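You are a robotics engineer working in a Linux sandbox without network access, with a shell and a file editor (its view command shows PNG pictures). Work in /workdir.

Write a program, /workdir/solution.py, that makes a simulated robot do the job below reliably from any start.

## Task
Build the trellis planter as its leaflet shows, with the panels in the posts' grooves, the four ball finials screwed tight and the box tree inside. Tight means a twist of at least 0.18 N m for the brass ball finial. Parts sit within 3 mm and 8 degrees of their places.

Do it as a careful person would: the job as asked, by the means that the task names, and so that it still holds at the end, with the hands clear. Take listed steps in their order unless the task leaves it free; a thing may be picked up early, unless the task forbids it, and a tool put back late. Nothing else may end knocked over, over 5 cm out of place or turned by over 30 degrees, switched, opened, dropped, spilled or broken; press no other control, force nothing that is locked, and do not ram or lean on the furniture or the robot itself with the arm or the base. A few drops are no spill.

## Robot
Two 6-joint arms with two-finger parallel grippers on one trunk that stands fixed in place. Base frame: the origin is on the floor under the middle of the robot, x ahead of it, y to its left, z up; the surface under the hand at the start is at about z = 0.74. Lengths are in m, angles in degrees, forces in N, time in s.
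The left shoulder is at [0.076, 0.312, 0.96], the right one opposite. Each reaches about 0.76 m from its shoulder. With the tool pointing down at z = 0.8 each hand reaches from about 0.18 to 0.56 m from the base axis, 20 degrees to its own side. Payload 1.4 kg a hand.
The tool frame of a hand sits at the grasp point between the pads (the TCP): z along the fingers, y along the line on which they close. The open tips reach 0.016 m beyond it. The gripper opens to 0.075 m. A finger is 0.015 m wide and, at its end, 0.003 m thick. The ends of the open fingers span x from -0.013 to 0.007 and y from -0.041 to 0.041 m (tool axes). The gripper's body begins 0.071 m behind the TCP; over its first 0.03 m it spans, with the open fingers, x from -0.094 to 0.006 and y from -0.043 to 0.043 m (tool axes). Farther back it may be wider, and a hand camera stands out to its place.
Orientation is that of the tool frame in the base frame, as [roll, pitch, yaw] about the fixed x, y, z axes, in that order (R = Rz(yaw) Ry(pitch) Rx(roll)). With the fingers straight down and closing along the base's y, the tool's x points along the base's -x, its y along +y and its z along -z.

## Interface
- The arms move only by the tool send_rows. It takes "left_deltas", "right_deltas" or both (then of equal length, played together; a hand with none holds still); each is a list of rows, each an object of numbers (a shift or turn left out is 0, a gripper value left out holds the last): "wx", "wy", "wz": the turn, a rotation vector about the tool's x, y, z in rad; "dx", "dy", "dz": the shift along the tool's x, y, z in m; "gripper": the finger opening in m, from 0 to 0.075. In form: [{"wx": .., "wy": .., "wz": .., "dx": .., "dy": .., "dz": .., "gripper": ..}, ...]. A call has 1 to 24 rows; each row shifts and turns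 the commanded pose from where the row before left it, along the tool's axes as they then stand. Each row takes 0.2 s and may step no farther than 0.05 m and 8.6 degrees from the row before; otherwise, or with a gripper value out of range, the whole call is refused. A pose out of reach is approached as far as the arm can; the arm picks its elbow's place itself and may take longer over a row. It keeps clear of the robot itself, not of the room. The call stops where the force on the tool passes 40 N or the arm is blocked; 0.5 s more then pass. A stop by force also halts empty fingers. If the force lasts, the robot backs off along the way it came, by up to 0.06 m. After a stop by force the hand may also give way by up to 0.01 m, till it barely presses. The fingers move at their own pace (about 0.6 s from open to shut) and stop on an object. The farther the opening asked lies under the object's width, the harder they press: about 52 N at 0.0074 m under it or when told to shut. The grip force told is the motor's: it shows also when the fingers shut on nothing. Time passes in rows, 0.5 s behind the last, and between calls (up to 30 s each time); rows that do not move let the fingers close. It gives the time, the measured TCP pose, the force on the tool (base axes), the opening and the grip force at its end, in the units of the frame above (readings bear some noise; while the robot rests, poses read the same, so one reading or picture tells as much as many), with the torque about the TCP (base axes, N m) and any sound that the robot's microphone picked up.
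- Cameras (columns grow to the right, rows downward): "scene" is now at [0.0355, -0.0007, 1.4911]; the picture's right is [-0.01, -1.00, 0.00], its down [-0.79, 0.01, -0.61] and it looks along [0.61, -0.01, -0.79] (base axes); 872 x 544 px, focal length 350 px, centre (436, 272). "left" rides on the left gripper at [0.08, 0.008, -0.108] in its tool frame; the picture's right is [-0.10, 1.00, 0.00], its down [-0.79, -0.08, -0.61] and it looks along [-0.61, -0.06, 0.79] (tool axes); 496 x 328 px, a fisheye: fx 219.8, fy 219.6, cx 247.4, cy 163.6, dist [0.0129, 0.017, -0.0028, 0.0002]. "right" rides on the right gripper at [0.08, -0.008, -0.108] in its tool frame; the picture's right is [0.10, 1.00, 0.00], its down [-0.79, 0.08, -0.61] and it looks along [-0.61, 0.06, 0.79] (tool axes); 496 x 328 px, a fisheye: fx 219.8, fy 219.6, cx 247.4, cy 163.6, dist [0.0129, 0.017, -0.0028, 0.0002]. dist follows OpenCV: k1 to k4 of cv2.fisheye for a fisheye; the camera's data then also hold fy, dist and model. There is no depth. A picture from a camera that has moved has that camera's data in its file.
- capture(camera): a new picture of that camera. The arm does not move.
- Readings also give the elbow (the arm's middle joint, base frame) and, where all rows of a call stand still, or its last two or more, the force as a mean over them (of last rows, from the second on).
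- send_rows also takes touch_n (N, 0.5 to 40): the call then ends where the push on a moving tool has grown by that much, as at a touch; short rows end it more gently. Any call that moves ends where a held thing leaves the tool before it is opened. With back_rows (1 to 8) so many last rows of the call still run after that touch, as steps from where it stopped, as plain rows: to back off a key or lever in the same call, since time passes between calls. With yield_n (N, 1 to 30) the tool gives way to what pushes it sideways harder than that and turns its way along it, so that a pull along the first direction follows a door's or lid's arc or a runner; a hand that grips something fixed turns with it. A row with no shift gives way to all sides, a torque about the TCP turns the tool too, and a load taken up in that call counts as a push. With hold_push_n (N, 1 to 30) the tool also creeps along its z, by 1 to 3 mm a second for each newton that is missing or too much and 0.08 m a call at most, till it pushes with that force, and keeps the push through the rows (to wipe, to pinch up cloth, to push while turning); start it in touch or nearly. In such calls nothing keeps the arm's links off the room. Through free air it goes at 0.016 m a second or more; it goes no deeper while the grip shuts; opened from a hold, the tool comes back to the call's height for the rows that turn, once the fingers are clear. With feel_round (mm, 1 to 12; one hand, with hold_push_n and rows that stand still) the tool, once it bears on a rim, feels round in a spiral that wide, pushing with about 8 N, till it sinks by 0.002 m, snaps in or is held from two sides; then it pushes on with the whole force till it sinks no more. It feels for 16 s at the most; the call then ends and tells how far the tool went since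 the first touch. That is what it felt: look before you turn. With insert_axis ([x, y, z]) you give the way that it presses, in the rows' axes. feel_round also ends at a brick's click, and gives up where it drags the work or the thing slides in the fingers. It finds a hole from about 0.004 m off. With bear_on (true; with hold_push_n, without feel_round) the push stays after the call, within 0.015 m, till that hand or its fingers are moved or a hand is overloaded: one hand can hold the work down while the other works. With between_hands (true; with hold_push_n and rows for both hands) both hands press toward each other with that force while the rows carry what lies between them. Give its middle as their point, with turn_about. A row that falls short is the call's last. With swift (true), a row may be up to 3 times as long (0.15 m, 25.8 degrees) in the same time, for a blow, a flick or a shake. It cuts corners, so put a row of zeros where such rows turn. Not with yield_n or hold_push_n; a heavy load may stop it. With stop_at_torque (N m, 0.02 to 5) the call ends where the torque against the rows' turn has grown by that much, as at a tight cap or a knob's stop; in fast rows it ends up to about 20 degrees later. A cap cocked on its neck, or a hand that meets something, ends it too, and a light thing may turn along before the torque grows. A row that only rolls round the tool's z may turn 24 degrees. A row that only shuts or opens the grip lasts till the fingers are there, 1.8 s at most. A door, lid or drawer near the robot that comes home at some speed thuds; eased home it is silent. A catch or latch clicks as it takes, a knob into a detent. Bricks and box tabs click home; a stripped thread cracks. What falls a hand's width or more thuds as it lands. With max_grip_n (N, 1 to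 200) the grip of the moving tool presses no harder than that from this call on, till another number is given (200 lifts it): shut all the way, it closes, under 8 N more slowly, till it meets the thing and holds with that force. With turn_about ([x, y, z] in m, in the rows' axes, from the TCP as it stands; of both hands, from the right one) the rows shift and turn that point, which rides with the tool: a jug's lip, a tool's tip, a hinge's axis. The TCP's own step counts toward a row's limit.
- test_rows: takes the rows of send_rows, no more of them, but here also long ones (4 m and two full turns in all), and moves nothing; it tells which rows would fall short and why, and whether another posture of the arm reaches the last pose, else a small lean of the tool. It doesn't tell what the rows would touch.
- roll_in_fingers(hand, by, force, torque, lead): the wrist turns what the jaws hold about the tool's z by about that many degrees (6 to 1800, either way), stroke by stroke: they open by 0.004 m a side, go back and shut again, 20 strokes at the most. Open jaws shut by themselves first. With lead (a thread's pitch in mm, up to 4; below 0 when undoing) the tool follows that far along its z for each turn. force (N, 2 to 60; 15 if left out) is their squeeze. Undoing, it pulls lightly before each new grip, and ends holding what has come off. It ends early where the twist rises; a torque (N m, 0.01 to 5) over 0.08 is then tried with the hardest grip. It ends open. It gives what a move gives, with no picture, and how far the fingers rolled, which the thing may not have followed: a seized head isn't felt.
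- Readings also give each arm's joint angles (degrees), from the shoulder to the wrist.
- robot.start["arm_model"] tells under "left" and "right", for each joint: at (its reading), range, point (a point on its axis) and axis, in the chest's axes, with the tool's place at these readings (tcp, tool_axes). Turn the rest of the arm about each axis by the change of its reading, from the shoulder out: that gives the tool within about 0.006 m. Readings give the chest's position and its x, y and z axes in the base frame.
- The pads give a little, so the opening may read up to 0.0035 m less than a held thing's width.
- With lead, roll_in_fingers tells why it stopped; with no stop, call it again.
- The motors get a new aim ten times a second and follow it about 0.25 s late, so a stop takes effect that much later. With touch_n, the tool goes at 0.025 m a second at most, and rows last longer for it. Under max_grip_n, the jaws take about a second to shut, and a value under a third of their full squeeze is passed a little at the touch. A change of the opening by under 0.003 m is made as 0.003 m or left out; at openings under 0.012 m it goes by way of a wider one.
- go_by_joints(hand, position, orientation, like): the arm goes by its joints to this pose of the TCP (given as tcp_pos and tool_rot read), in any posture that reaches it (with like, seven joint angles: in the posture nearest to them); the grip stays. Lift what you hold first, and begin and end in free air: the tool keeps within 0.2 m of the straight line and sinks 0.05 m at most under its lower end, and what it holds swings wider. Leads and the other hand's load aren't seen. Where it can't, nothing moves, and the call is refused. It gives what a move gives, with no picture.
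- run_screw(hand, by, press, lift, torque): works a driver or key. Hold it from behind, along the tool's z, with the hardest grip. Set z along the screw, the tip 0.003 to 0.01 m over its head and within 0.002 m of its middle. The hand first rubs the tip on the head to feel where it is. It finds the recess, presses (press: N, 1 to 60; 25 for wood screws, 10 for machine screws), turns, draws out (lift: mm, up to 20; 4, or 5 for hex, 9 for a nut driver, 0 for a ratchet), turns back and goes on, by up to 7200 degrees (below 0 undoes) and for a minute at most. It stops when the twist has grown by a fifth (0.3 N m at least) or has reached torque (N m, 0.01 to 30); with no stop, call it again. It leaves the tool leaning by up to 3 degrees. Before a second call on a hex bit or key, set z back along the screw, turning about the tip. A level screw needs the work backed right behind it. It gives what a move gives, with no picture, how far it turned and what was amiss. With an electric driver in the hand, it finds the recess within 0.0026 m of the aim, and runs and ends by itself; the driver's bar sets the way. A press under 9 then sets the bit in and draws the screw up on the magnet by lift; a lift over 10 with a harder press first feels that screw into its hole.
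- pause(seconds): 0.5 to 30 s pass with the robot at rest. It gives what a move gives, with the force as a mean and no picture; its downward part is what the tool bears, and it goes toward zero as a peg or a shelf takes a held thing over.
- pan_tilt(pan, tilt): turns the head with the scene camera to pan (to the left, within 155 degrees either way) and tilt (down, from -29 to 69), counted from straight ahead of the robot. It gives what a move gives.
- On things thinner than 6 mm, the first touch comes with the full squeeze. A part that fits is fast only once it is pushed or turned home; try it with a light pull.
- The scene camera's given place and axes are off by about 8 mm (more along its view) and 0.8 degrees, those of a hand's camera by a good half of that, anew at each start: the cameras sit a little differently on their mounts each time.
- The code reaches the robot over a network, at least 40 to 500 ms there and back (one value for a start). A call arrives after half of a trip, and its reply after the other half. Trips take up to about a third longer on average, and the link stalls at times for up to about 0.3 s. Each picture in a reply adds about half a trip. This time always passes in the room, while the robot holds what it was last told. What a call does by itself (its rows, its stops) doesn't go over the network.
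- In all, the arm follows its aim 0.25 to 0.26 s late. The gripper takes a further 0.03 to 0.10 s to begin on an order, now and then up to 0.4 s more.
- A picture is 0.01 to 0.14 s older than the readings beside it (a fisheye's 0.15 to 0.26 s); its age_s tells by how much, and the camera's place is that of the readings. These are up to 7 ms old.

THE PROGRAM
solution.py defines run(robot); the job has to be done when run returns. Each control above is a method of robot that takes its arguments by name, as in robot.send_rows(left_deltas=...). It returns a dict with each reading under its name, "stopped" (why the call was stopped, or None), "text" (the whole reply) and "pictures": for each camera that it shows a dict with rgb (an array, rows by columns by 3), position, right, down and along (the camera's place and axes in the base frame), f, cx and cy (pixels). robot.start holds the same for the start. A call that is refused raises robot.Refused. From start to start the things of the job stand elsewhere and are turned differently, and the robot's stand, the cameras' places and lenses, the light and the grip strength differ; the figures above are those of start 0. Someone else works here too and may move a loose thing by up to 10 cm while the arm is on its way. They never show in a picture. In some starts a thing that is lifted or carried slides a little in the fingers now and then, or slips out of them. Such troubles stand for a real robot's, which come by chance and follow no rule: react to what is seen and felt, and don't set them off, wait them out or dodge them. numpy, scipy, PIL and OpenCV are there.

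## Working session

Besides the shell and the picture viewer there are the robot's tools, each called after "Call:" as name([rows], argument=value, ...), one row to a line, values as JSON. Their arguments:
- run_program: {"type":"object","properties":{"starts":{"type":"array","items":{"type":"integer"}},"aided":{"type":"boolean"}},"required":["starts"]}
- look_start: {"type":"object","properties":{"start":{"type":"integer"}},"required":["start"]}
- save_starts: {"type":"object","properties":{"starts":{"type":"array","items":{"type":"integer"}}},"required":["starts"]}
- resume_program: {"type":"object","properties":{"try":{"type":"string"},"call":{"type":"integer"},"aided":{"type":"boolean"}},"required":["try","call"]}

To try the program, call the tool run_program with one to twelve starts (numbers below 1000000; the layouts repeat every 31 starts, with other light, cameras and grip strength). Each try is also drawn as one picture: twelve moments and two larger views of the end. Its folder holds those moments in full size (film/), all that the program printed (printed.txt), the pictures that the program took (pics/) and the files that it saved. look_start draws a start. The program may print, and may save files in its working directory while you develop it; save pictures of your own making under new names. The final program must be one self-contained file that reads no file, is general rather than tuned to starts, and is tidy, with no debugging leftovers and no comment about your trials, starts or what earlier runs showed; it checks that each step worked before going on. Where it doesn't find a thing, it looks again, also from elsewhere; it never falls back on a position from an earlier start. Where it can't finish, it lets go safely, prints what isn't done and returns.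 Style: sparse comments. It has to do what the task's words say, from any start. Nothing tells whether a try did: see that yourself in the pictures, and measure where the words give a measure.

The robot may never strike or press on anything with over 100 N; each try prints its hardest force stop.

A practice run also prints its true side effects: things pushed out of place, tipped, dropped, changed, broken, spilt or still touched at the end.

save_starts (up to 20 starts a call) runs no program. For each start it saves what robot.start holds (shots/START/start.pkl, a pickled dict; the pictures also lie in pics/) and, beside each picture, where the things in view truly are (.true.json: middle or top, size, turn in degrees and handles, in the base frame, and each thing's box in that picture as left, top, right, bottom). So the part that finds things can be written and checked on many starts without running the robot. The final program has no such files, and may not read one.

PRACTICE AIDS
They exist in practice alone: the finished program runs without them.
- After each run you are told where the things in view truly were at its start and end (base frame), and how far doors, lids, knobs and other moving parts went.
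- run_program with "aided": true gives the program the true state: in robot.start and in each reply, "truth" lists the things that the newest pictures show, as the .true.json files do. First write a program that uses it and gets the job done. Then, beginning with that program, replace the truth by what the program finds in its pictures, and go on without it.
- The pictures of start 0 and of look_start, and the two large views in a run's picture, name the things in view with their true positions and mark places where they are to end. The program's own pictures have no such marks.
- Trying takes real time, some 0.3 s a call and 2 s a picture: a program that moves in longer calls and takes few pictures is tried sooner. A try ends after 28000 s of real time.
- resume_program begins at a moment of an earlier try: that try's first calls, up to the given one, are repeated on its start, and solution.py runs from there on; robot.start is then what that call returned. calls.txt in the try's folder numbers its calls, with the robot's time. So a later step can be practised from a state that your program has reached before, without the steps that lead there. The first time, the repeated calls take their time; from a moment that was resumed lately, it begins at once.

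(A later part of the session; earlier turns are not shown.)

```bash
cd /workdir; cat src/a_geometry.py src/b_shapes.py
```

```text
"""Builds the trellis planter: posts, panels, top rim, finials and box tree."""
import itertools
from functools import partial

import cv2
import numpy as np
from scipy.linalg import block_diag
from scipy.optimize import linear_sum_assignment
from scipy.sparse.csgraph import dijkstra
from scipy.spatial import ConvexHull
from scipy.spatial.transform import Rotation

MM = 0.001
TABLE = 0.74
UP = np.array([0.0, 0.0, 1.0])


# ---------------------------------------------------------------- poses

def unit(v):
    v = np.asarray(v, float)
    return v / np.maximum(np.linalg.norm(v, axis=-1, keepdims=True), 1e-12)


def wrap(angle, period=360.0):
    return (angle + period / 2) % period - period / 2


def shift(x=0.0, y=0.0, z=0.0):
    T = np.eye(4)
    T[:3, 3] = x, y, z
    return T


def turn(axis, degrees):
    c, s = np.cos(np.radians(degrees)), np.sin(np.radians(degrees))
    i, j = {'x': (1, 2), 'y': (2, 0), 'z': (0, 1)}[axis]
    T = np.eye(4)
    T[i, i], T[i, j], T[j, i], T[j, j] = c, -s, s, c
    return T


def pose_of(rotation, position):
    T = np.eye(4)
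    T[:3, :3], T[:3, 3] = rotation, position
    return T


def inv(T):
    return pose_of(T[:3, :3].T, -T[:3, :3].T @ T[:3, 3])


def apply(T, points):
    return np.asarray(points, float) @ T[:3, :3].T + T[:3, 3]


def step_pose(step):
    return pose_of(Rotation.from_rotvec(step[3:]).as_matrix(), step[:3])


def step_between(A, B):
    """Shift and rotation vector that lead from A to B, in A's axes."""
    D = inv(A) @ B
    return np.r_[D[:3, 3], Rotation.from_matrix(D[:3, :3]).as_rotvec()]


def apart(A, B):
    step = step_between(A, B)
    return np.linalg.norm(step[:3]), np.degrees(np.linalg.norm(step[3:]))


def between(A, B, share):
    return A @ step_pose(step_between(A, B) * share)


def standing(x, y, z, yaw=0.0):
    return shift(x, y, z) @ turn('z', yaw)


def yaw_of(T):
    return np.degrees(np.arctan2(T[1, 0] - T[0, 1], T[0, 0] + T[1, 1]))


def tilt_of(T):
    return np.degrees(np.arccos(np.clip(T[2, 2], -1, 1)))


def pointing(yaw=0.0, lean=0.0, side=0.0):
    """Tool axes: fingers down, then leant so that they point out along yaw."""
    return turn('z', yaw) @ turn('y', -lean) @ turn('x', side) @ turn('y', 180)


# ---------------------------------------------------------------- arm kinematics

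SIGN = {'left': 1.0, 'right': -1.0}
JOINT_LOW = np.array([-148.0, -88, 2, -88, 2, -118])
JOINT_HIGH = np.array([173.0, 118, 175, 88, 178, 118])
UPPER_ARM, FOREARM, WRIST_LINK = 0.264, np.array([0.245, 0.0, 0.06]), 0.074
WRIST_TO_TCP = np.array([0.044, 0.0, 0.1663])
HAND_SPHERES = np.array([[80, 0, -115, 35], [-44, 45, -95, 45], [-44, -45, -95, 45], [-44, 0, -166, 65]]) * MM


def shoulder(side):
    return np.array([0.06, 0.3 * SIGN[side], 0.96])


def link_frames(side, q):
    s = SIGN[side]
    frames = [shift(*shoulder(side)) @ turn('z', -s * q[0])]
    for link in (shift(x=0.02) @ turn('y', q[1]),
                 shift(z=UPPER_ARM) @ turn('y', q[2] - 90),
                 shift(*FOREARM) @ turn('y', q[3] - 90),
                 shift(z=-WRIST_LINK) @ turn('x', s * (q[4] - 90)),
                 turn('z', s * q[5]),
                 turn('y', 180) @ shift(*WRIST_TO_TCP)):
        frames.append(frames[-1] @ link)
    return frames


def forward(side, q):
    return link_frames(side, q)[-1]


def joint_twists(side, q, about):
    """Motion of the point `about` and turn of the tool for one radian of each joint."""
    s, columns = SIGN[side], []
    for frame, axis, sign in zip(link_frames(side, q), (2, 1, 1, 1, 0, 2), (-s, 1, 1, 1, s, s)):
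        spin = sign * frame[:3, axis]
        columns.append(np.r_[np.cross(spin, about - frame[:3, 3]), spin])
    return np.array(columns).T


def inverse(side, T):
    """Joint angles for a tool pose, and their least distance from a limit (below 0: out of reach)."""
    s = SIGN[side]
    wrist = apply(T, -WRIST_TO_TCP) - shoulder(side)
    swing = np.degrees(np.arctan2(wrist[1], wrist[0]))
    M = turn('z', -swing) @ T @ turn('y', 180)
    pitch = np.arctan2(M[0, 2], M[2, 2])
    out = np.hypot(wrist[0], wrist[1]) - 0.02 + WRIST_LINK * np.sin(pitch)
    up = wrist[2] + WRIST_LINK * np.cos(pitch)
    fore = np.linalg.norm(FOREARM)
    cos_bend = (out ** 2 + up ** 2 - UPPER_ARM ** 2 - fore ** 2) / (2 * UPPER_ARM * fore)
    bend = np.arccos(np.clip(cos_bend, -1, 1))
    q2 = np.arctan2(out, up) - np.arctan2(fore * np.sin(bend), UPPER_ARM + fore * np.cos(bend))
    q3 = bend + np.arctan2(FOREARM[2], FOREARM[0])
    q = np.degrees([-s * np.radians(swing), q2, q3, pitch - q2 - q3 + np.pi,
                    np.pi / 2 - s * np.arcsin(np.clip(M[1, 2], -1, 1)), s * np.arctan2(M[1, 0], M[1, 1])])
    stretch = np.degrees(bend) / 2 if cos_bend < 1 else 100 * (1 - cos_bend)
    return q, min((q - JOINT_LOW).min(), (JOINT_HIGH - q).min(), stretch, body_room(side, T) / MM)


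def body_room(side, T):
    """How far the hand and its camera stay from the robot's own trunk and shoulder."""
    centres = apply(T, HAND_SPHERES[:, :3])
    trunk = np.hypot(np.maximum(centres[:, 0] - 0.158, 0), np.maximum(centres[:, 2] - 0.915, 0))
    out = np.maximum(np.hypot(*(centres - shoulder(side))[:, :2].T) - 0.055, 0)
    column = np.hypot(out, np.maximum(centres[:, 2] - 1.02, 0))
    return (np.minimum(trunk, column) - HAND_SPHERES[:, 3]).min()


# ---------------------------------------------------------------- shapes

class Shape:
    """A part's edges as sample points and its bulk as convex solids. Given in mm, kept in m."""

    def __init__(self, spacing=2.5):
        self.spacing = spacing * MM
        self.samples = np.zeros((0, 13))
        self.cones, self.balls, self.solids, self.paints = [], [], [], []
        self.skin = np.zeros((0, 3))

    def edge(self, a, b, face1, face2, weight=1.0):
        a, b = np.array(a) * MM, np.array(b) * MM
        count = max(2, round(np.linalg.norm(b - a) / self.spacing))
        rows = [np.r_[a + f * (b - a), unit(b - a), face1, face2, weight]
                for f in (np.arange(count) + 0.75) / (count + 0.5)]
        self.samples = np.vstack([self.samples, rows])

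    def outline(self, corners, z, face, weight=1.0):
        """A level polygon; material lies to the left of its sides."""
        for a, b in zip(corners, np.roll(corners, -1, axis=0)):
            self.edge([*a, z], [*b, z], face, unit([b[1] - a[1], a[0] - b[0], 0]), weight)

    def uprights(self, corners, z0, z1, weight=1.0):
        for a, b, c in zip(np.roll(corners, 1, axis=0), corners, np.roll(corners, -1, axis=0)):
            n1, n2 = unit([b[1] - a[1], a[0] - b[0], 0]), unit([c[1] - b[1], b[0] - c[0], 0])
            if np.cross(n1, n2)[2] > 0:
                self.edge([*b, z0], [*b, z1], n1, n2, weight)

    def circle(self, centre, radius, face, outward=1.0, weight=1.0):
        ways = np.c_[ring(1.0, max(10, round(2 * np.pi * radius * MM / self.spacing)))]
        rows = [np.r_[(np.array(centre) + radius * np.r_[way, 0]) * MM, -way[1], way[0], 0, face, outward * way, 0, weight]
                for way in ways]
        self.samples = np.vstack([self.samples, rows])

    def cone(self, centre, z0, r0, z1, r1, weight=1.0):
        self.cones.append((np.array(centre) * MM, z0 * MM, r0 * MM, z1 * MM, r1 * MM, weight))

    def ball(self, centre, radius, lowest, weight=1.0):
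        self.balls.append((np.array(centre) * MM, radius * MM, lowest * MM, weight))

    def solid(self, corners):
        corners = np.array(corners) * MM
        hull = ConvexHull(corners)
        self.solids.append(np.unique(hull.equations.round(7), axis=0))
        for i, j in {tuple(sorted(pair)) for face in hull.simplices for pair in itertools.combinations(face, 2)}:
            count = int(np.linalg.norm(corners[i] - corners[j]) / (12 * MM)) + 2
            self.skin = np.vstack([self.skin, np.linspace(corners[i], corners[j], count)])
        self.skin = np.unique(self.skin.round(5), axis=0)

    def prism(self, corners, z0, z1, top=None):
        top = corners if top is None else top
        self.solid([[*c, z0] for c in corners] + [[*c, z1] for c in top])

    def paint(self, tint, spots, z, weight=1.0):
        """Spots at which a picture shows this colour, or, with a weight below 0, does not."""
        self.paints.append((tint, np.array([[*spot, h] for spot in spots for h in np.ravel(z)]) * MM, weight))

    def edges_from(self, eye):
        """Points, tangents and weights of the edges that face the eye."""
        point, tangent, n1, n2 = (self.samples[:, i:i + 3] for i in (0, 3, 6, 9))
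        sight = unit(eye - point)
        facing = np.maximum((sight * n1).sum(1), (sight * n2).sum(1)) > 0.08
        parts = [np.c_[point, tangent, self.samples[:, 12]][facing]]
        for centre, z0, r0, z1, r1, weight in self.cones:
            count = max(2, round((z1 - z0) / self.spacing))
            f = (np.arange(count) + 0.75) / (count + 0.5)
            slope, off = (r1 - r0) / (z1 - z0), eye[:2] - centre
            cosine = (r0 + slope * (eye[2] - z0)) / np.linalg.norm(off)
            for side in (1, -1) if abs(cosine) < 0.95 else ():
                a = np.arctan2(off[1], off[0]) + side * np.arccos(cosine)
                out = np.array([np.cos(a), np.sin(a), 0])
                point = np.r_[centre, z0] + np.outer(f * (z1 - z0), UP) + np.outer(r0 + f * (r1 - r0), out)
                parts.append(np.c_[point, np.tile(np.r_[unit(UP + slope * out), weight], (count, 1))])
        for centre, radius, lowest, weight in self.balls:
            sight, sine = unit(eye - centre), radius / np.linalg.norm(eye - centre)
            across = unit(np.cross(sight, [0.1, 0.2, 1]))
            ways = ring(1.0, max(24, round(7 * radius / self.spacing))) @ [across, np.cross(sight, across)]
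            point = centre + radius * (sine * sight + np.sqrt(1 - sine ** 2) * ways)
            parts.append(np.c_[point, np.cross(sight, ways), np.full(len(ways), weight)][point[:, 2] > lowest])
        return np.vstack(parts)

    def hides(self, eye, points):
        hidden = np.zeros(len(points), bool)
        for planes in self.solids:
            height = points @ planes[:, :3].T + planes[:, 3]
            rate = planes[:, :3] @ eye + planes[:, 3] - height
            crossing = -height / np.where(np.abs(rate) < 1e-9, 1e-9, rate)
            enter = np.where(rate < -1e-9, crossing, 0).max(1)
            hidden |= np.where(rate < -1e-9, 1, crossing).min(1) > np.maximum(enter, 0)
        return hidden

    def distance(self, points):
        """A lower bound on how far the nearest of the points lies outside."""
        return min(((points @ planes[:, :3].T + planes[:, 3]).max(1).min() for planes in self.solids), default=1.0)


def square(half_x, half_y=None, centre=(0.0, 0.0)):
    half_y = half_x if half_y is None else half_y
    return np.array([[-half_x, -half_y], [half_x, -half_y], [half_x, half_y], [-half_x, half_y]]) + centre


def ring(radius, count=12):
    angles = np.arange(count) * 2 * np.pi / count
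    return radius * np.column_stack([np.cos(angles), np.sin(angles)])


def border(half):
    return np.vstack([square(half), square(half, half / 3), square(half / 3, half)])


def base_shape():
    shape = Shape(3.0)
    shape.outline(square(75.6), 26, UP)
    shape.outline(square(75.8), 8, -UP, 0.3)
    shape.uprights(square(75.6), 10, 24, 0.3)
    shape.prism(square(74.8), 8.5, 25.5)
    shape.circle([0, 0, 31], 31.9, UP, -1, 0.3)
    for corner in square(56):
        shape.uprights(square(4, centre=corner), 28, 103, 0.5)
        shape.cone(corner, 113, 2.5, 131, 2.5)
        shape.prism(square(3.6, centre=corner), 26, 108)
        shape.prism(ring(2.1, 6) + corner, 108, 133)
    shape.paint('slate', np.vstack([border(67), square(12)]), 26)
    shape.paint('slate', border(90), 20, -1.0)
    return shape


def post_shape():
    shape, h, g, d = Shape(2.0), 12, 3.8, 7.55
    section = np.array([[-h, -h], [h, -h], [h, -g], [d, -g], [d, g], [h, g],
                        [h, h], [g, h], [g, d], [-g, d], [-g, h], [-h, h]])
    shape.outline(section, 86, UP, 1.5)
    shape.outline(square(4.5)[::-1], 86, UP, 1.5)
    shape.outline(section, 0, -UP, 0.7)
    shape.uprights(section, 1, 85, 0.5)
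    shape.prism(square(11.6), 0.4, 85.6)
    shape.paint('green', square(5), (15, 70), 0.4)
    return shape


def panel_shape():
    shape = Shape(2.5)
    shape.outline(square(47.5, 3), 85, UP)
    shape.outline(square(47.5, 3), 0, -UP, 0.5)
    shape.uprights(square(47.5, 3), 1, 84, 0.5)
    shape.prism(square(47.1, 2.7), 0.4, 84.6)
    shape.paint('white', [(-35, 0), (0, 0), (35, 0)], (50, 78), 0.3)
    return shape


def rack_shape():
    shape = Shape(5.0)
    shape.outline(square(112.5, 125, (0, 75)), 8, UP, 0.3)
    shape.prism(square(112, 124.5, (0, 75)), 0, 7.5)
    shape.prism(square(103, 57, (0, 130)), 7, 26)
    shape.paint('board', border(1) * [102, 115] + [0, 75], 8, 0.6)
    shape.paint('board', border(1) * [125, 138] + [0, 75], 0, -0.6)
    return shape


def rim_shape():
    shape = Shape(3.0)
    shape.outline(square(71), 10, UP)
    shape.outline(square(71), 0, -UP, 0.5)
    shape.uprights(square(71), 1, 9, 0.5)
    shape.outline(square(44)[::-1], 10, UP)
    for corner in square(56):
        shape.circle([*corner, 10], 3.5, UP, -1)
    for quarter in range(4):
        shape.prism(square(70.6, 13.1, (0, 57.5)) @ turn('z', 90 * quarter)[:2, :2], 0.4, 9.6)
    shape.paint('green', np.vstack([border(64), border(51)]), 10)
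    shape.paint('green', np.vstack([border(84), square(28)]), 10, -1.0)
    return shape


def rest_shape():
    shape = Shape()
    shape.prism(square(75), 0, 16)
    return shape


def finial_shape():
    shape = Shape(1.6)
    shape.ball([0, 0, BALL_HEIGHT / MM], 13.25, 10)
    shape.circle([0, 0, 0], 9, -UP, 1, 0.7)
    shape.circle([0, 0, 2.5], 9, UP, 1, 0.7)
    shape.prism(ring(8.6), 0.3, 2.2)
    shape.prism(ring(6), 2, 9)
    shape.solid([[*c, BALL_HEIGHT / MM + z] for z, r in ((-11.5, 5), (-5, 11.4), (5, 11.4), (11.5, 5)) for c in ring(r)])
    shape.paint('brass', ring(8, 8), 19.5)
    shape.paint('brass', ring(23, 10), 19.5, -2.0)
    return shape


def tree_shape():
    shape = Shape(3.0)
    shape.cone([0, 0], 3, 28.3, 72, 34.9)
    shape.cone([0, 0], 77, 39, 89, 39)
    shape.circle([0, 0, 0], 28, -UP, 1, 0.5)
    shape.circle([0, 0, 76], 39, -UP, 1, 0.5)
    shape.circle([0, 0, 90], 39, UP)
    shape.circle([0, 0, 90], 31, UP, -1, 0.5)
    shape.cone([0, 0], 97, 4, 137, 3.7)
    shape.ball([0, 0, CROWN_HEIGHT / MM], 27.5, 143, 0.5)
    shape.prism(ring(27.5, 16), 0.5, 76, ring(34.6, 16))
    shape.prism(ring(38.5, 16), 76.5, 89.5)
    shape.prism(ring(3.2, 6), 89, 142)
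    shape.solid([[*c, CROWN_HEIGHT / MM + z] for z, r in ((-25, 10), (-11, 24.5), (11, 24.5), (25, 10)) for c in ring(r)])
    shape.paint('clay', np.vstack([ring(20, 8)]), (5, 30))
    shape.paint('clay', ring(50, 10), 10, -0.5)
    shape.paint('green', ring(17, 6), (90, 167), 0.6)
    return shape


def finger_shapes(mirror):
    """One finger, from its pad's plane outward: the edges that the hand's camera sees, and its bulk."""
    outer = np.array([[5.82, 3.24, 14], [6.26, 4.36, 6], [5.73, 6.41, -4], [7.16, 8.08, -16],
                      [6.34, 15.08, -30], [6.45, 19.87, -42]])
    inner = np.array([[-6.53, 0.21, 14], [-14.38, 0.1, 5], [-26.04, 0.71, -8], [-45.76, 2.1, -30]])
    tip = np.array([[5.82, 0.6, 15.85], [5.82, 2.85, 15.85]])
    flip, toward_camera = np.array([1, mirror, 1]), unit([0.6, 0, -0.8])
    edges, bulk = Shape(1.8), Shape()
    for line in (outer, inner, tip):
        for a, b in zip(line * flip, line[1:] * flip):
            edges.edge(a, b, toward_camera, toward_camera, 2.0 if line is tip else 1.0)
    for z0, z1 in ((17, -16), (-16, -72)):
        corners = []
        for z in (z0, z1):
            back = np.interp(z, [-72, -30, -8, 17], [-85, -47, -27.5, -6])
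            thick = np.interp(z, [-72, -16, 17], [36, 10, 4.5])
            corners += [[x, y, z] for x in (8, back) for y in (-1, thick if x > 0 else 0.8 * thick)]
        bulk.solid(np.array(corners) * flip)
    return edges, bulk


def hand_shape():
    shape = Shape()
    shape.prism(square(52, 68, (-43, 0)), -110, -67)
    shape.prism(ring(36, 8) + [-44, 0], -200, -110)
    return shape


def camera_shape():
    shape = Shape()
    shape.prism(square(18), -34, 2)
    return shape


SLAB_TOP, POST_TOP, RIM_TOP, STUD_TOP = 26 * MM, 112 * MM, 122 * MM, 133 * MM
POST_LENGTH, PANEL_HEIGHT, ROD_OFFSET = 86 * MM, 85 * MM, 56 * MM
BALL_HEIGHT, CROWN_HEIGHT = 19.5 * MM, 167 * MM
REST_TOP, RACK_ROW = 17 * MM, np.array([-87, -29, 29, 87]) * MM
SHAPES = {'base': base_shape(), 'post': post_shape(), 'panel': panel_shape(), 'rack': rack_shape(),
          'rim': rim_shape(), 'rest': rest_shape(), 'finial': finial_shape(), 'tree': tree_shape()}
```

```bash
cd /workdir; cat src/c_estimate.py
```

```text
# ---------------------------------------------------------------- pictures

class View:
    """A picture and the frame of the camera that took it."""

    def __init__(self, picture, camera):
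        self.camera = camera
        self.rgb = picture['rgb'].astype(np.float32)
        self.focal = np.array([picture['f'], picture.get('fy', picture['f'])])
        self.centre = np.array([picture['cx'], picture['cy']]) - 0.5
        self.dist = picture.get('dist')
        self.maps = {}
        self.usable = np.zeros(self.rgb.shape[:2], np.uint8)
        self.usable[4:-4, 4:-4] = 1
        if self.dist is not None:
            rows, cols = np.indices(self.usable.shape)
            self.usable[np.hypot(cols - self.centre[0], rows - self.centre[1]) > 1.09 * self.focal[0]] = 0

    def bend(self, theta):
        k, t2 = self.dist, theta ** 2
        return theta * (1 + t2 * (k[0] + t2 * (k[1] + t2 * (k[2] + t2 * k[3]))))

    def lens(self, points):
        """Pixels of points given in the camera's frame."""
        if self.dist is None:
            return points[..., :2] / np.maximum(points[..., 2:], 1e-3) * self.focal + self.centre
        r = np.maximum(np.hypot(points[..., 0], points[..., 1]), 1e-9)
        scale = self.bend(np.minimum(np.arctan2(r, points[..., 2]), 1.6)) / r
        return points[..., :2] * scale[..., None] * self.focal + self.centre

    def pixels(self, points):
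        return self.lens(apply(inv(self.camera.pose), points))

    def look_up(self, image, pixels):
        height, width = image.shape[:2]
        cols = np.clip(pixels[..., 0] + 0.5, 0, width - 1).astype(int)
        rows = np.clip(pixels[..., 1] + 0.5, 0, height - 1).astype(int)
        return image[rows, cols]

    def sample(self, image, pixels):
        flat = pixels.reshape(len(pixels), -1, 2).astype(np.float32)
        values = cv2.remap(image, flat, None, cv2.INTER_CUBIC, borderMode=cv2.BORDER_REPLICATE)
        return values.reshape(pixels.shape[:-1] + image.shape[2:])

    def edge_maps(self, blur):
        """How clearly the picture has an edge, for each of eight directions of its normal."""
        if blur not in self.maps:
            smooth = cv2.GaussianBlur(self.rgb, (0, 0), 0.8)
            gx, gy = cv2.Sobel(smooth, -1, 1, 0, scale=1 / 8), cv2.Sobel(smooth, -1, 0, 1, scale=1 / 8)
            xx, xy, yy = (gx * gx).sum(2), (gx * gy).sum(2), (gy * gy).sum(2)
            clear = self.usable / (xx + yy + 8.0 ** 2) / 0.6
            layers = []
            for a in np.arange(8) * np.pi / 4:
                layer = np.maximum((xx - yy) * np.cos(a) + 2 * xy * np.sin(a) - 0.4 * (xx + yy), 0) * clear
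                layer = cv2.GaussianBlur(layer.astype(np.float32), (0, 0), blur)
                layers.append(layer - 0.7 * cv2.GaussianBlur(layer, (0, 0), 3 * blur + 3))
            self.maps[blur] = np.stack(layers, -1)
        return self.maps[blur]

    def edge_scores(self, points, tangents, weights, moves, blur):
        """Mean edge evidence for the points under each of several rigid moves."""
        maps, scores = self.edge_maps(blur), []
        to_camera = (inv(self.camera.pose) @ moves).astype(np.float32)
        both = np.vstack([points, points + MM * tangents]).astype(np.float32)
        for part in np.array_split(to_camera, len(moves) * len(points) // 200000 + 1):
            uv = self.lens(both @ part[:, :3, :3].transpose(0, 2, 1) + part[:, None, :3, 3])
            uv, along = uv[:, :len(points)], uv[:, len(points):] - uv[:, :len(points)]
            layer = np.rint(np.arctan2(along[..., 0], -along[..., 1]) * 8 / np.pi).astype(int) % 8
            cols = np.clip(uv[..., 0] + 0.5, 0, maps.shape[1] - 1).astype(int)
            rows = np.clip(uv[..., 1] + 0.5, 0, maps.shape[0] - 1).astype(int)
            scores.append(maps[rows, cols, layer] @ weights / weights.sum())
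        return np.concatenate(scores)


def camera_pose(picture):
    axes = np.column_stack([picture['right'], picture['down'], picture['along']])
    return pose_of(Rotation.from_matrix(axes).as_matrix(), picture['position'])


class Edges:
    """The edge samples of one body that a view should show."""

    def __init__(self, view, body, screens):
        self.view, self.body = view, body
        pose, eye = body.pose, view.camera.at
        rows = body.shape.edges_from(apply(inv(pose), eye))
        world, tangents = apply(pose, rows[:, :3]), rows[:, 3:6] @ pose[:3, :3].T
        uv = view.pixels(world)
        along = (view.pixels(world + 1e-4 * tangents) - uv) / 1e-4
        keep = view.look_up(view.usable, uv) > 0
        for screen in {body, *screens}:
            to_screen = inv(screen.pose)
            keep[keep] = ~screen.shape.hides(apply(to_screen, eye), apply(to_screen, world[keep]))
        density = np.clip(np.linalg.norm(along, axis=1) * body.shape.spacing / 2.5, 0.1, 1.3)
        self.points, self.tangents, self.uv = rows[keep, :3], tangents[keep], uv[keep]
        self.normal, self.weight = unit(along[keep, ::-1] * [1, -1]), (rows[:, 6] * density)[keep]
        self.found, self.strength = self.uv.copy(), np.zeros(len(self.uv))

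    def world(self):
        return apply(self.body.pose, self.points)

    def measure(self, reach):
        """Finds, across each sample, the likeliest edge of the picture."""
        if not len(self.uv):
            return self
        s = np.arange(-np.ceil(reach) - 1.5, np.ceil(reach) + 1.6, 0.5)
        tangent = self.normal[:, ::-1] * [1, -1]
        grid = (self.uv[:, None, None] + s[None, :, None, None] * self.normal[:, None, None]
                + np.array([-1.2, 0, 1.2])[None, None, :, None] * tangent[:, None, None])
        profile = self.view.sample(self.view.rgb, grid).mean(2)
        slope = np.linalg.norm(profile[:, 3:] + profile[:, 2:-1] - profile[:, 1:-2] - profile[:, :-3], axis=2) / 2
        s = (s[1:-2] + s[2:-1]) / 2
        before, peak, after = slope[:, :-2], slope[:, 1:-1], slope[:, 2:]
        offset = s[1:-1] + 0.25 * (before - after) / np.minimum(before - 2 * peak + after, -1e-6)
        strength = peak ** 2 / (peak ** 2 + FAINT_EDGE ** 2) * ((peak >= before) & (peak > after))
        score = strength * np.sqrt(peak) * np.exp(-(offset / reach) ** 2 * 1.5) * (np.abs(offset) < reach + 0.5)
        best = np.arange(len(score)), score.argmax(1)
        self.strength = strength[best] * (score[best] > 0)
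        self.found = self.uv + self.normal * np.where(self.strength > 0, offset[best], 0)[:, None]
        return self

    def misses(self):
        return ((self.found - self.view.pixels(self.world())) * self.normal).sum(1)

    def slopes(self, about):
        """How far each sample moves across its edge for a shift of the body and a turn about a point."""
        world = self.world()
        uv = self.view.pixels(world + 1e-5 * np.eye(4, 3, -1)[:, None])
        slope = ((uv[1:] - uv[0]) * self.normal).sum(2).T / 1e-5
        return np.c_[slope, np.cross(world - about, slope)]

    def hits(self):
        return float((self.weight * self.strength * (np.abs(self.misses()) < 1.0)).sum())


def agreement(sets):
    """The share of the expected edges that the picture confirms."""
    return sum(edges.hits() for edges in sets) / (sum(edges.weight.sum() for edges in sets) + 2.0)


FAINT_EDGE, EDGE_NOISE = 8.0, 1.2


# ---------------------------------------------------------------- estimating poses

def doubt(shifts, turns):
    """Standard deviations of a pose, from mm and degrees."""
    return np.r_[np.broadcast_to(shifts, 3) * MM, np.radians(np.broadcast_to(turns, 3))]


class Frame:
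    """A pose on a parent frame. Its errors are a shift and a turn about `pivot`, in its own axes."""

    def __init__(self, parent, local, shape=None, pivot=(0.0, 0.0, 0.0)):
        self.parent, self.local, self.shape, self.pivot = parent, local, shape, shift(*pivot)

    @property
    def pose(self):
        return self.local if self.parent is None else self.parent.pose @ self.local

    @property
    def at(self):
        return self.pose[:3, 3]

    def move(self, step):
        self.local = self.local @ self.pivot @ step_pose(step) @ inv(self.pivot)

    def twists(self, about):
        frame = self.pose @ self.pivot
        axes = frame[:3, :3]
        return np.block([[axes, np.cross(axes.T, about - frame[:3, 3]).T], [np.zeros((3, 3)), axes]])


class JointErrors(Frame):
    """The tool's frame; its errors are those of the arm's joint readings, in degrees."""

    def __init__(self, parent, arm):
        super().__init__(parent, np.zeros(6))
        self.arm = arm

    @property
    def pose(self):
        return self.arm.pose

    def move(self, step):
        self.local = self.local + step

    def twists(self, about):
        return joint_twists(self.arm.side, self.arm.joints, about) * np.pi / 180


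class Estimate:
    """A Kalman filter over all uncertain frames, fed by the edges that the pictures show."""

    def __init__(self):
        self.slots, self.cov = {}, np.zeros((0, 0))
        self.random = np.random.default_rng(0)

    def forget(self, frame, spread, keep=0.0):
        """Sets how uncertain a frame is; `keep` is the share of its old error that stays."""
        if frame not in self.slots:
            self.slots[frame] = slice(len(self.cov), len(self.cov) + 6)
            self.cov = block_diag(self.cov, np.zeros((6, 6)))
        slot = self.slots[frame]
        self.cov[slot] *= np.reshape(keep, (-1, 1))
        self.cov[:, slot] *= keep
        self.cov[slot, slot] += np.diag(np.square(spread))
        return frame

    def loosen(self, frame, spread):
        self.forget(frame, spread, 1.0)

    def twists(self, frame, about):
        result = np.zeros((6, len(self.cov)))
        while frame is not None:
            if frame in self.slots:
                result[:, self.slots[frame]] = frame.twists(about)
            frame = frame.parent
        return result

    def relative(self, body, other, about):
        return self.twists(body, about) - self.twists(other, about)

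    def move(self, step):
        for frame, slot in self.slots.items():
            if step[slot].any():
                frame.move(step[slot])

    def state(self):
        return [frame.local for frame in self.slots], self.cov.copy()

    def restore(self, state):
        for frame, local in zip(self.slots, state[0]):
            frame.local = local
        self.cov = state[1].copy()

    def pin(self, view, body, pixels):
        """Takes the body's place in the picture as known to so many pixels."""
        uv = view.pixels(body.at + 1e-5 * np.eye(4, 3, -1))
        slopes = (uv[1:] - uv[0]).T / 1e-5 @ self.relative(body, view.camera, body.at)[:3]
        shared = self.cov @ slopes.T
        self.cov = self.cov - shared @ np.linalg.solve(slopes @ shared + pixels ** 2 * np.eye(2), shared.T)

    def candidates(self, view, bodies, screens, count=3):
        """The likeliest places of the bodies, taken as one, each as a move in the world."""
        sets = [Edges(view, body, screens) for body in bodies]
        points, tangents = np.vstack([e.world() for e in sets]), np.vstack([e.tangents for e in sets])
        weights = np.concatenate([e.weight for e in sets])
        if weights.sum() < LEAST_EDGE:
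            return []
        some = self.random.permutation(len(points))[:160]
        points, tangents, weights, centre = points[some], tangents[some], weights[some], points.mean(0)
        relative = self.relative(bodies[0], view.camera, centre)
        root = np.linalg.cholesky(relative @ self.cov @ relative.T + 1e-13 * np.eye(6))
        flow = (view.pixels(points + 1e-3 * (root[:3].T[:, None] + np.cross(root[3:].T[:, None], points - centre)))
                - view.pixels(points)).reshape(6, -1) / 1e-3
        power, axes = np.linalg.eigh(flow @ flow.T / len(points))
        size = np.sqrt(np.maximum(power, 1e-6))
        if size.max() < 0.6:
            return [np.eye(4)]

        def moves(draws):
            twists = draws @ (root @ axes).T
            result = np.tile(np.eye(4), (len(draws), 1, 1))
            result[:, :3, :3] = Rotation.from_rotvec(twists[:, 3:]).as_matrix()
            result[:, :3, 3] = centre + twists[:, :3] - result[:, :3, :3] @ centre
            return result

        def ranked(draws, blur):
            scores = view.edge_scores(points, tangents, weights, moves(draws), blur)
            return draws[np.argsort(0.001 * (draws ** 2).sum(1) - scores)]

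        blur = 1.3 if np.prod(1 + 2.5 * size) < 15000 else 2.6
        total = int(np.clip(np.prod(1 + 3.2 * size / blur), 300, 25000))
        draws = ranked(self.random.normal(0, 1.4, (total, 6)) * (size > 0.3), blur)
        for stride in (blur, 0.8):
            seeds = distinct(draws, size, 2.0, 16)
            near = self.random.normal(0, 1, (80, 1, 6)) * np.minimum(0.6 * stride / size, 0.7)
            draws = ranked(np.vstack([seeds, (seeds + near).reshape(-1, 6)]), 1.3)
        return moves(distinct(draws, size, 3.0, count))

    def displace(self, view, body, move):
        """Makes the least change of the unknowns that moves the body so against the camera."""
        wanted, total = inv(view.camera.pose) @ move @ body.pose, np.zeros(len(self.cov))
        for _ in range(2):
            goal, pose = view.camera.pose @ wanted, body.pose
            twist = np.r_[goal[:3, 3] - pose[:3, 3], Rotation.from_matrix(goal[:3, :3] @ pose[:3, :3].T).as_rotvec()]
            relative = self.relative(body, view.camera, pose[:3, 3])
            spread = relative @ self.cov @ relative.T + np.diag(doubt(0.2, 0.1) ** 2)
            step = self.cov @ relative.T @ np.linalg.solve(spread, twist)
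            self.move(step)
            total += step
        return total

    def fit(self, view, bodies, screens, change):
        """Lays the bodies' edges on the picture's and tells how well they agree."""
        identity = np.eye(len(self.cov))
        for reach in (3.0, 2.0, 1.4, 1.4):
            sets = [Edges(view, body, screens).measure(reach) for body in bodies]
            for scale in (0.5 * reach, 0.3 * reach):
                information, pull = np.zeros_like(self.cov), np.zeros(len(self.cov))
                for edges in sets:
                    about, miss = edges.body.at, edges.misses()
                    relative, slopes = self.relative(edges.body, view.camera, about), edges.slopes(about)
                    weight = edges.weight * edges.strength / (1 + (miss / scale) ** 2) / EDGE_NOISE ** 2
                    information += relative.T @ (slopes.T * weight) @ slopes @ relative
                    pull += relative.T @ (slopes.T @ (weight * miss))
                system = identity + self.cov @ information
                wanted = np.linalg.solve(system, self.cov @ (pull + information @ change))
                self.move(wanted - change)
                change = wanted
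        cov = np.linalg.solve(system, self.cov)
        self.cov = (cov + cov.T) / 2
        return agreement(sets)

    def find(self, view, bodies, screens, least):
        """Looks for the bodies near where they are expected, and keeps what it learns if they are there."""
        before = self.state()
        best, found = 0.0, before
        for move in self.candidates(view, bodies, screens):
            share = self.fit(view, bodies, screens, self.displace(view, bodies[0], move))
            if share > best + 0.01:
                best, found = share, self.state()
            self.restore(before)
        if best >= least:
            self.restore(found)
        return best


LEAST_EDGE = 8.0


def distinct(draws, scale, gap, count):
    """The first draws that lie at least `gap` apart."""
    chosen, draws = [], draws[:3000]
    while len(draws) and len(chosen) < count:
        chosen.append(draws[0])
        draws = draws[np.linalg.norm((draws - draws[0]) * scale, axis=1) > gap]
    return np.array(chosen)
```

```bash
cd /workdir; cat src/d_arm.py src/e_survey.py
```

```text
# ---------------------------------------------------------------- arms

class Trouble(Exception):
    """A step could not be done."""


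FRICTION = np.array([0.4, 1.25, 0.95, 0.8, 0.7, 0.62])
STIFFNESS = np.array([80.0, 80, 80, 10, 10, 10])
BACKLASH = np.array([0.13, 0.08, 0.08, 0.05, 0.05, 0.1])
JOINT_DOUBT = np.array([1.0, 1.2, 1.4, 1.6, 1.4, 2.0])
JOINT_PLAY = np.array([0.08, 0.12, 0.15, 0.2, 0.15, 0.2])
ROW_KEYS = ('dx', 'dy', 'dz', 'wx', 'wy', 'wz')
FULL_OPENING = 75 * MM
THREAD_PITCH = 1 * MM


def read_pose(reply, side):
    rotation = Rotation.from_euler('xyz', reply[side + '_tool_rot'], degrees=True)
    return pose_of(rotation.as_matrix(), reply[side + '_tcp_pos'])


class Arm:
    """One arm, moved in true poses: it allows for the joints' errors, friction and sag."""

    def __init__(self, robot, side, estimate):
        self.robot, self.side, self.estimate = robot, side, estimate
        self.errors = estimate.forget(JointErrors(None, self), JOINT_DOUBT)
        self.tool = estimate.forget(JointErrors(self.errors, self), JOINT_PLAY)
        mount = inv(read_pose(robot.start, side)) @ camera_pose(robot.start['pictures'][side])
        self.camera = estimate.forget(Frame(self.tool, mount), doubt((3.5, 3.5, 5.5), 0.4))
        shapes = [finger_shapes(mirror) for mirror in (1, -1)]
        self.outlines = [Frame(self.tool, np.eye(4), edges) for edges, _ in shapes]
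        self.fingers = [Frame(self.tool, np.eye(4), bulk) for _, bulk in shapes]
        self.bulk = [*self.fingers, Frame(self.tool, np.eye(4), hand_shape())]
        self.housing = Frame(self.tool, mount, camera_shape())
        self.palm = Frame(self.tool, np.eye(4))
        self.reading = inverse(side, read_pose(robot.start, side))[0]
        self.slack, self.sag, self.friction = np.zeros(6), np.zeros(6), FRICTION.copy()
        self.command, self.held, self.load = None, None, 0.0
        self.take(robot.start)

    @property
    def joints(self):
        return self.reading + self.slack + self.errors.local + self.tool.local

    @property
    def pose(self):
        return forward(self.side, self.joints)

    def margin(self, pose):
        return inverse(self.side, pose)[1]

    def take(self, reply, through=()):
        """Takes in a reply's readings; `through` are the readings passed on the way."""
        way = np.diff([self.reading, *through, inverse(self.side, read_pose(reply, self.side))[0]], axis=0)
        for step in way:
            self.slack = np.clip(self.slack - step, -BACKLASH, BACKLASH)
        self.reading = self.reading + way.sum(0)
        keep = np.exp(-np.abs(way).sum() / 60)
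        self.tool.local = self.tool.local * keep
        self.estimate.forget(self.tool, JOINT_PLAY * np.sqrt(1 - keep ** 2), keep)
        self.estimate.loosen(self.errors, np.full(6, 0.04 * np.sqrt(1 - keep ** 2)))
        self.gap = reply[self.side + '_finger_gap']
        for finger, mirror in zip(self.outlines + self.fingers, (1, -1, 1, -1)):
            finger.local = shift(y=mirror * self.gap / 2)

    def droop(self, q):
        """How far above these joint angles the motors must aim to hold the arm and its load there."""
        if not self.load:
            return self.sag
        centre = apply(forward(self.side, q) @ inv(self.pose), self.held.at)
        return self.sag + np.degrees(9.81 * self.load * joint_twists(self.side, q, centre)[2] / STIFFNESS)

    def drag(self, q):
        """How far friction holds each joint back; at the shoulder it grows with the reach."""
        reach = np.linalg.norm((forward(self.side, q)[:3, 3] - shoulder(self.side))[:2])
        return self.friction * [1, 0.4 + 2 * reach, 1, 1, 1, 1]

    def resync(self):
        """Sets the commanded pose, which a stop leaves unknown, to where the arm is."""
        pose = forward(self.side, self.reading + self.droop(self.joints))
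        position = pose[:3, 3].round(4)
        angles = Rotation.from_matrix(pose[:3, :3]).as_euler('xyz', degrees=True).round(1)
        self.take(self.robot.go_by_joints(hand=self.side, position=position.tolist(), orientation=angles.tolist()))
        self.command = pose_of(Rotation.from_euler('xyz', angles, degrees=True).as_matrix(), position)

    def send(self, aims, opening=None, through=()):
        """Plays one row for each joint aim. Returns whether all of them ran."""
        if self.command is None:
            self.resync()
        rows = []
        for aim in aims:
            goal = forward(self.side, aim)
            distance, angle = apart(self.command, goal)
            for left in range(int(max(distance / 0.048, angle / 8.3)) + 1, 0, -1):
                step = (step_between(self.command, goal) / left).round(4)
                self.command = self.command @ step_pose(step)
                rows.append(dict(zip(ROW_KEYS, step.tolist())))
        if opening is not None:
            rows[0]['gripper'] = opening
        for first in range(0, len(rows), 24):
            reply = self.robot.send_rows(**{self.side + '_deltas': rows[first:first + 24]})
            if reply['stopped'] or cut_short(reply):
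                self.take(reply)
                self.resync()
                return False
        self.take(reply, through)
        return True

    def follow(self, path, opening=None, free=True, lead=0.0):
        """Moves through true joint angles, one row each. In free air it learns from where it ends."""
        path = np.vstack([self.joints, path]) - self.errors.local - self.tool.local
        speed = np.diff(path, axis=0)
        pace = np.abs(speed).max(1, keepdims=True)
        way = np.clip(speed / (pace + 1e-6) * pace.sum() / 0.1, -1, 1)
        readings = path[1:] + way * BACKLASH - (1 - np.abs(way)) * self.slack
        aims = [q + sense * self.drag(q) + self.droop(q) + lead for q, sense in zip(readings, way)]
        done = self.send(aims + [aims[-1]] * 2 + [readings[-1] + self.droop(readings[-1])], opening, readings[:-3])
        moving = np.abs(speed[-8:].sum(0)) > 0.8
        if free and not done:
            raise Trouble('the arm was stopped on its way')
        if free:
            error = np.clip(readings[-1] - self.reading, -1.5, 1.5) * moving
            self.friction = np.clip(self.friction + 0.08 * error * way[-1], 0.6 * FRICTION, 1.5 * FRICTION)
            self.sag += 0.15 * error
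        return done

    def line(self, *poses, speed=0.02, **options):
        """Moves along straight lines; `speed` is the longest row."""
        path, start = [], self.pose
        for goal in poses:
            distance, angle = apart(start, goal)
            path += [between(start, goal, share) for share in eased(max(distance / speed, angle / (250 * speed)))]
            start = goal
        solved = [inverse(self.side, pose) for pose in path]
        if min(margin for _, margin in solved) < min(0.0, self.margin(self.pose)):
            raise Trouble('a pose is out of reach')
        return self.follow([q for q, _ in solved], **options)

    def settle(self, goal):
        """Moves to a pose at which the hand may touch something. Returns how far from it it stays."""
        for _ in range(3):
            if not self.line(goal, free=False) or not 2 * MM < apart(self.pose, goal)[0] < 9 * MM:
                break
        return apart(self.pose, goal)[0]

    def rise(self, height, **options):
        """Goes straight up, as far as the reach allows."""
        goals = [shift(z=z) @ self.pose for z in np.linspace(height, 0, 8)]
        self.line(next(goal for goal in goals if self.margin(goal) >= min(self.margin(self.pose), 2) - 1e-6), **options)

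    def swing(self, goal, **options):
        """Moves straight in joint space."""
        start, (end, margin) = self.joints, inverse(self.side, goal)
        if margin < 0:
            raise Trouble('a pose is out of reach')
        distance, angle = apart(self.pose, goal)
        rows = max(distance / 0.03, angle / 6.5, np.abs(end - start).max() / 7)
        return self.follow([start + share * (end - start) for share in eased(rows)], **options)

    def haul(self, pose, lead):
        """Pulls a load along the table, aiming ahead by `lead`. Returns the lead that it should have had."""
        self.line(pose, speed=0.01, free=False, lead=lead)
        lead = np.clip(lead + 0.8 * (inverse(self.side, pose)[0] - self.joints), -7, 7)
        self.relax()
        return lead

    def relax(self):
        """Stops pressing on whatever the hand touches."""
        return self.send([self.reading + self.droop(self.joints)])

    def feel(self):
        """Presses straight down and feels round for a hole. Returns whether it ended in one."""
        reply = self.robot.send_rows(hold_push_n=6, feel_round=4, insert_axis=(-self.pose[2, :3]).round(3).tolist(),
                                     **{self.side + '_deltas': [{'dz': 0.0}] * 3})
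        self.take(reply)
        self.resync()
        return 'it sank' in (reply['stopped'] or '')

    def grip(self, opening, force=200):
        rows = {self.side + '_deltas': [{'gripper': float(opening)}]}
        self.take(self.robot.send_rows(max_grip_n=force, **rows))

    def roll(self, degrees, torque):
        """Turns what lies between the jaws clockwise. Returns how far, and whether it met that torque."""
        reply = self.robot.roll_in_fingers(hand=self.side, by=degrees, force=20, torque=torque,
                                           lead=np.sign(degrees) * THREAD_PITCH / MM)
        self.take(reply)
        self.resync()
        return reply['fingers rolled'], 'rose to the torque' in reply['text']


def eased(rows):
    """Shares of a move, row by row, that start and end gently; `rows` is its length at full speed."""
    steps = np.r_[0.35, 0.7, np.ones(int(np.ceil(max(rows - 2.2, 0)))), 0.7, 0.35, 0.15]
    if rows < 1:
        steps = np.ones(int(4 + 3 * rows))
    return np.cumsum(steps) / steps.sum()


def cut_short(reply):
    return 'commanded pose' in reply['text'] or 'out of reach' in reply['text']


# ---------------------------------------------------------------- finding things by colour

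# Mean and spread of each colour against the table's wood: logs of red/green, blue/green and green.
TINTS = {'wood': ((0.0, 0.0, 0.0), (0.09, 0.12, 0.8)),
         'slate': ((-0.26, 0.38, -0.4), (0.09, 0.12, 0.4)),
         'green': ((-0.46, -0.08, -0.3), (0.16, 0.25, 1.0)),
         'white': ((-0.13, 0.22, 0.35), (0.1, 0.13, 0.4)),
         'board': ((0.14, -0.06, -0.2), (0.06, 0.12, 0.6)),
         'brass': ((0.18, -1.0, -0.3), (0.22, 0.35, 0.9)),
         'clay': ((0.42, -0.15, -0.7), (0.16, 0.22, 0.8))}


def table_grid(xs, ys, step):
    xs, ys = np.arange(*xs, step), np.arange(*ys, step)
    return np.stack(np.meshgrid(xs, ys, [TABLE], indexing='ij'), -1).reshape(-1, 3)


class Overview(View):
    """A picture from the head, sorted into colours."""

    def __init__(self, picture, camera):
        super().__init__(picture, camera)
        image = cv2.GaussianBlur(self.rgb, (0, 0), 0.8) + 4
        wood = np.median(self.look_up(image, self.pixels(table_grid((0.22, 0.7), (-0.3, 0.3), 0.01))), axis=0)
        red, green, blue = np.moveaxis(np.log(image / wood), 2, 0)
        colour = np.stack([red - green, blue - green, green], -1)
        self.tints = {name: np.exp(-0.5 * (((colour - mean) / spread) ** 2).sum(2)) * self.usable
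                      for name, (mean, spread) in TINTS.items()}

    def near_edge(self):
        """The x at which the table begins in front of the robot."""
        grid = table_grid((0.1, 0.4), (-0.1, 0.1), 0.002)
        wood = self.look_up(self.tints['wood'], self.pixels(grid))
        xs = np.unique(grid[:, 0])
        return xs[np.cumsum(wood.reshape(len(xs), -1).mean(1) - 0.3).argmin()]

    def places(self, bodies, attitudes, grid, count):
        """The best (score, pose) pairs for the first body, with the others fixed to it."""
        paints = [(tint, apply(inv(bodies[0].pose) @ body.pose, spots), weight)
                  for body in bodies for tint, spots, weight in body.shape.paints]
        scores = np.zeros((len(attitudes), len(grid)))
        for score, attitude in zip(scores, attitudes):
            for tint, spots, weight in paints:
                pixels = self.pixels(grid[:, None] + apply(attitude, spots))
                score += weight * self.look_up(self.tints[tint], pixels).mean(1)
        best, found = scores.max(0) / sum(max(weight, 0) for _, _, weight in paints), []
        for _ in range(count):
            i = best.argmax()
            found.append((best[i], shift(*grid[i]) @ attitudes[scores[:, i].argmax()]))
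            best[np.linalg.norm(grid - grid[i], axis=1) < 0.03] = -np.inf
        return found
```

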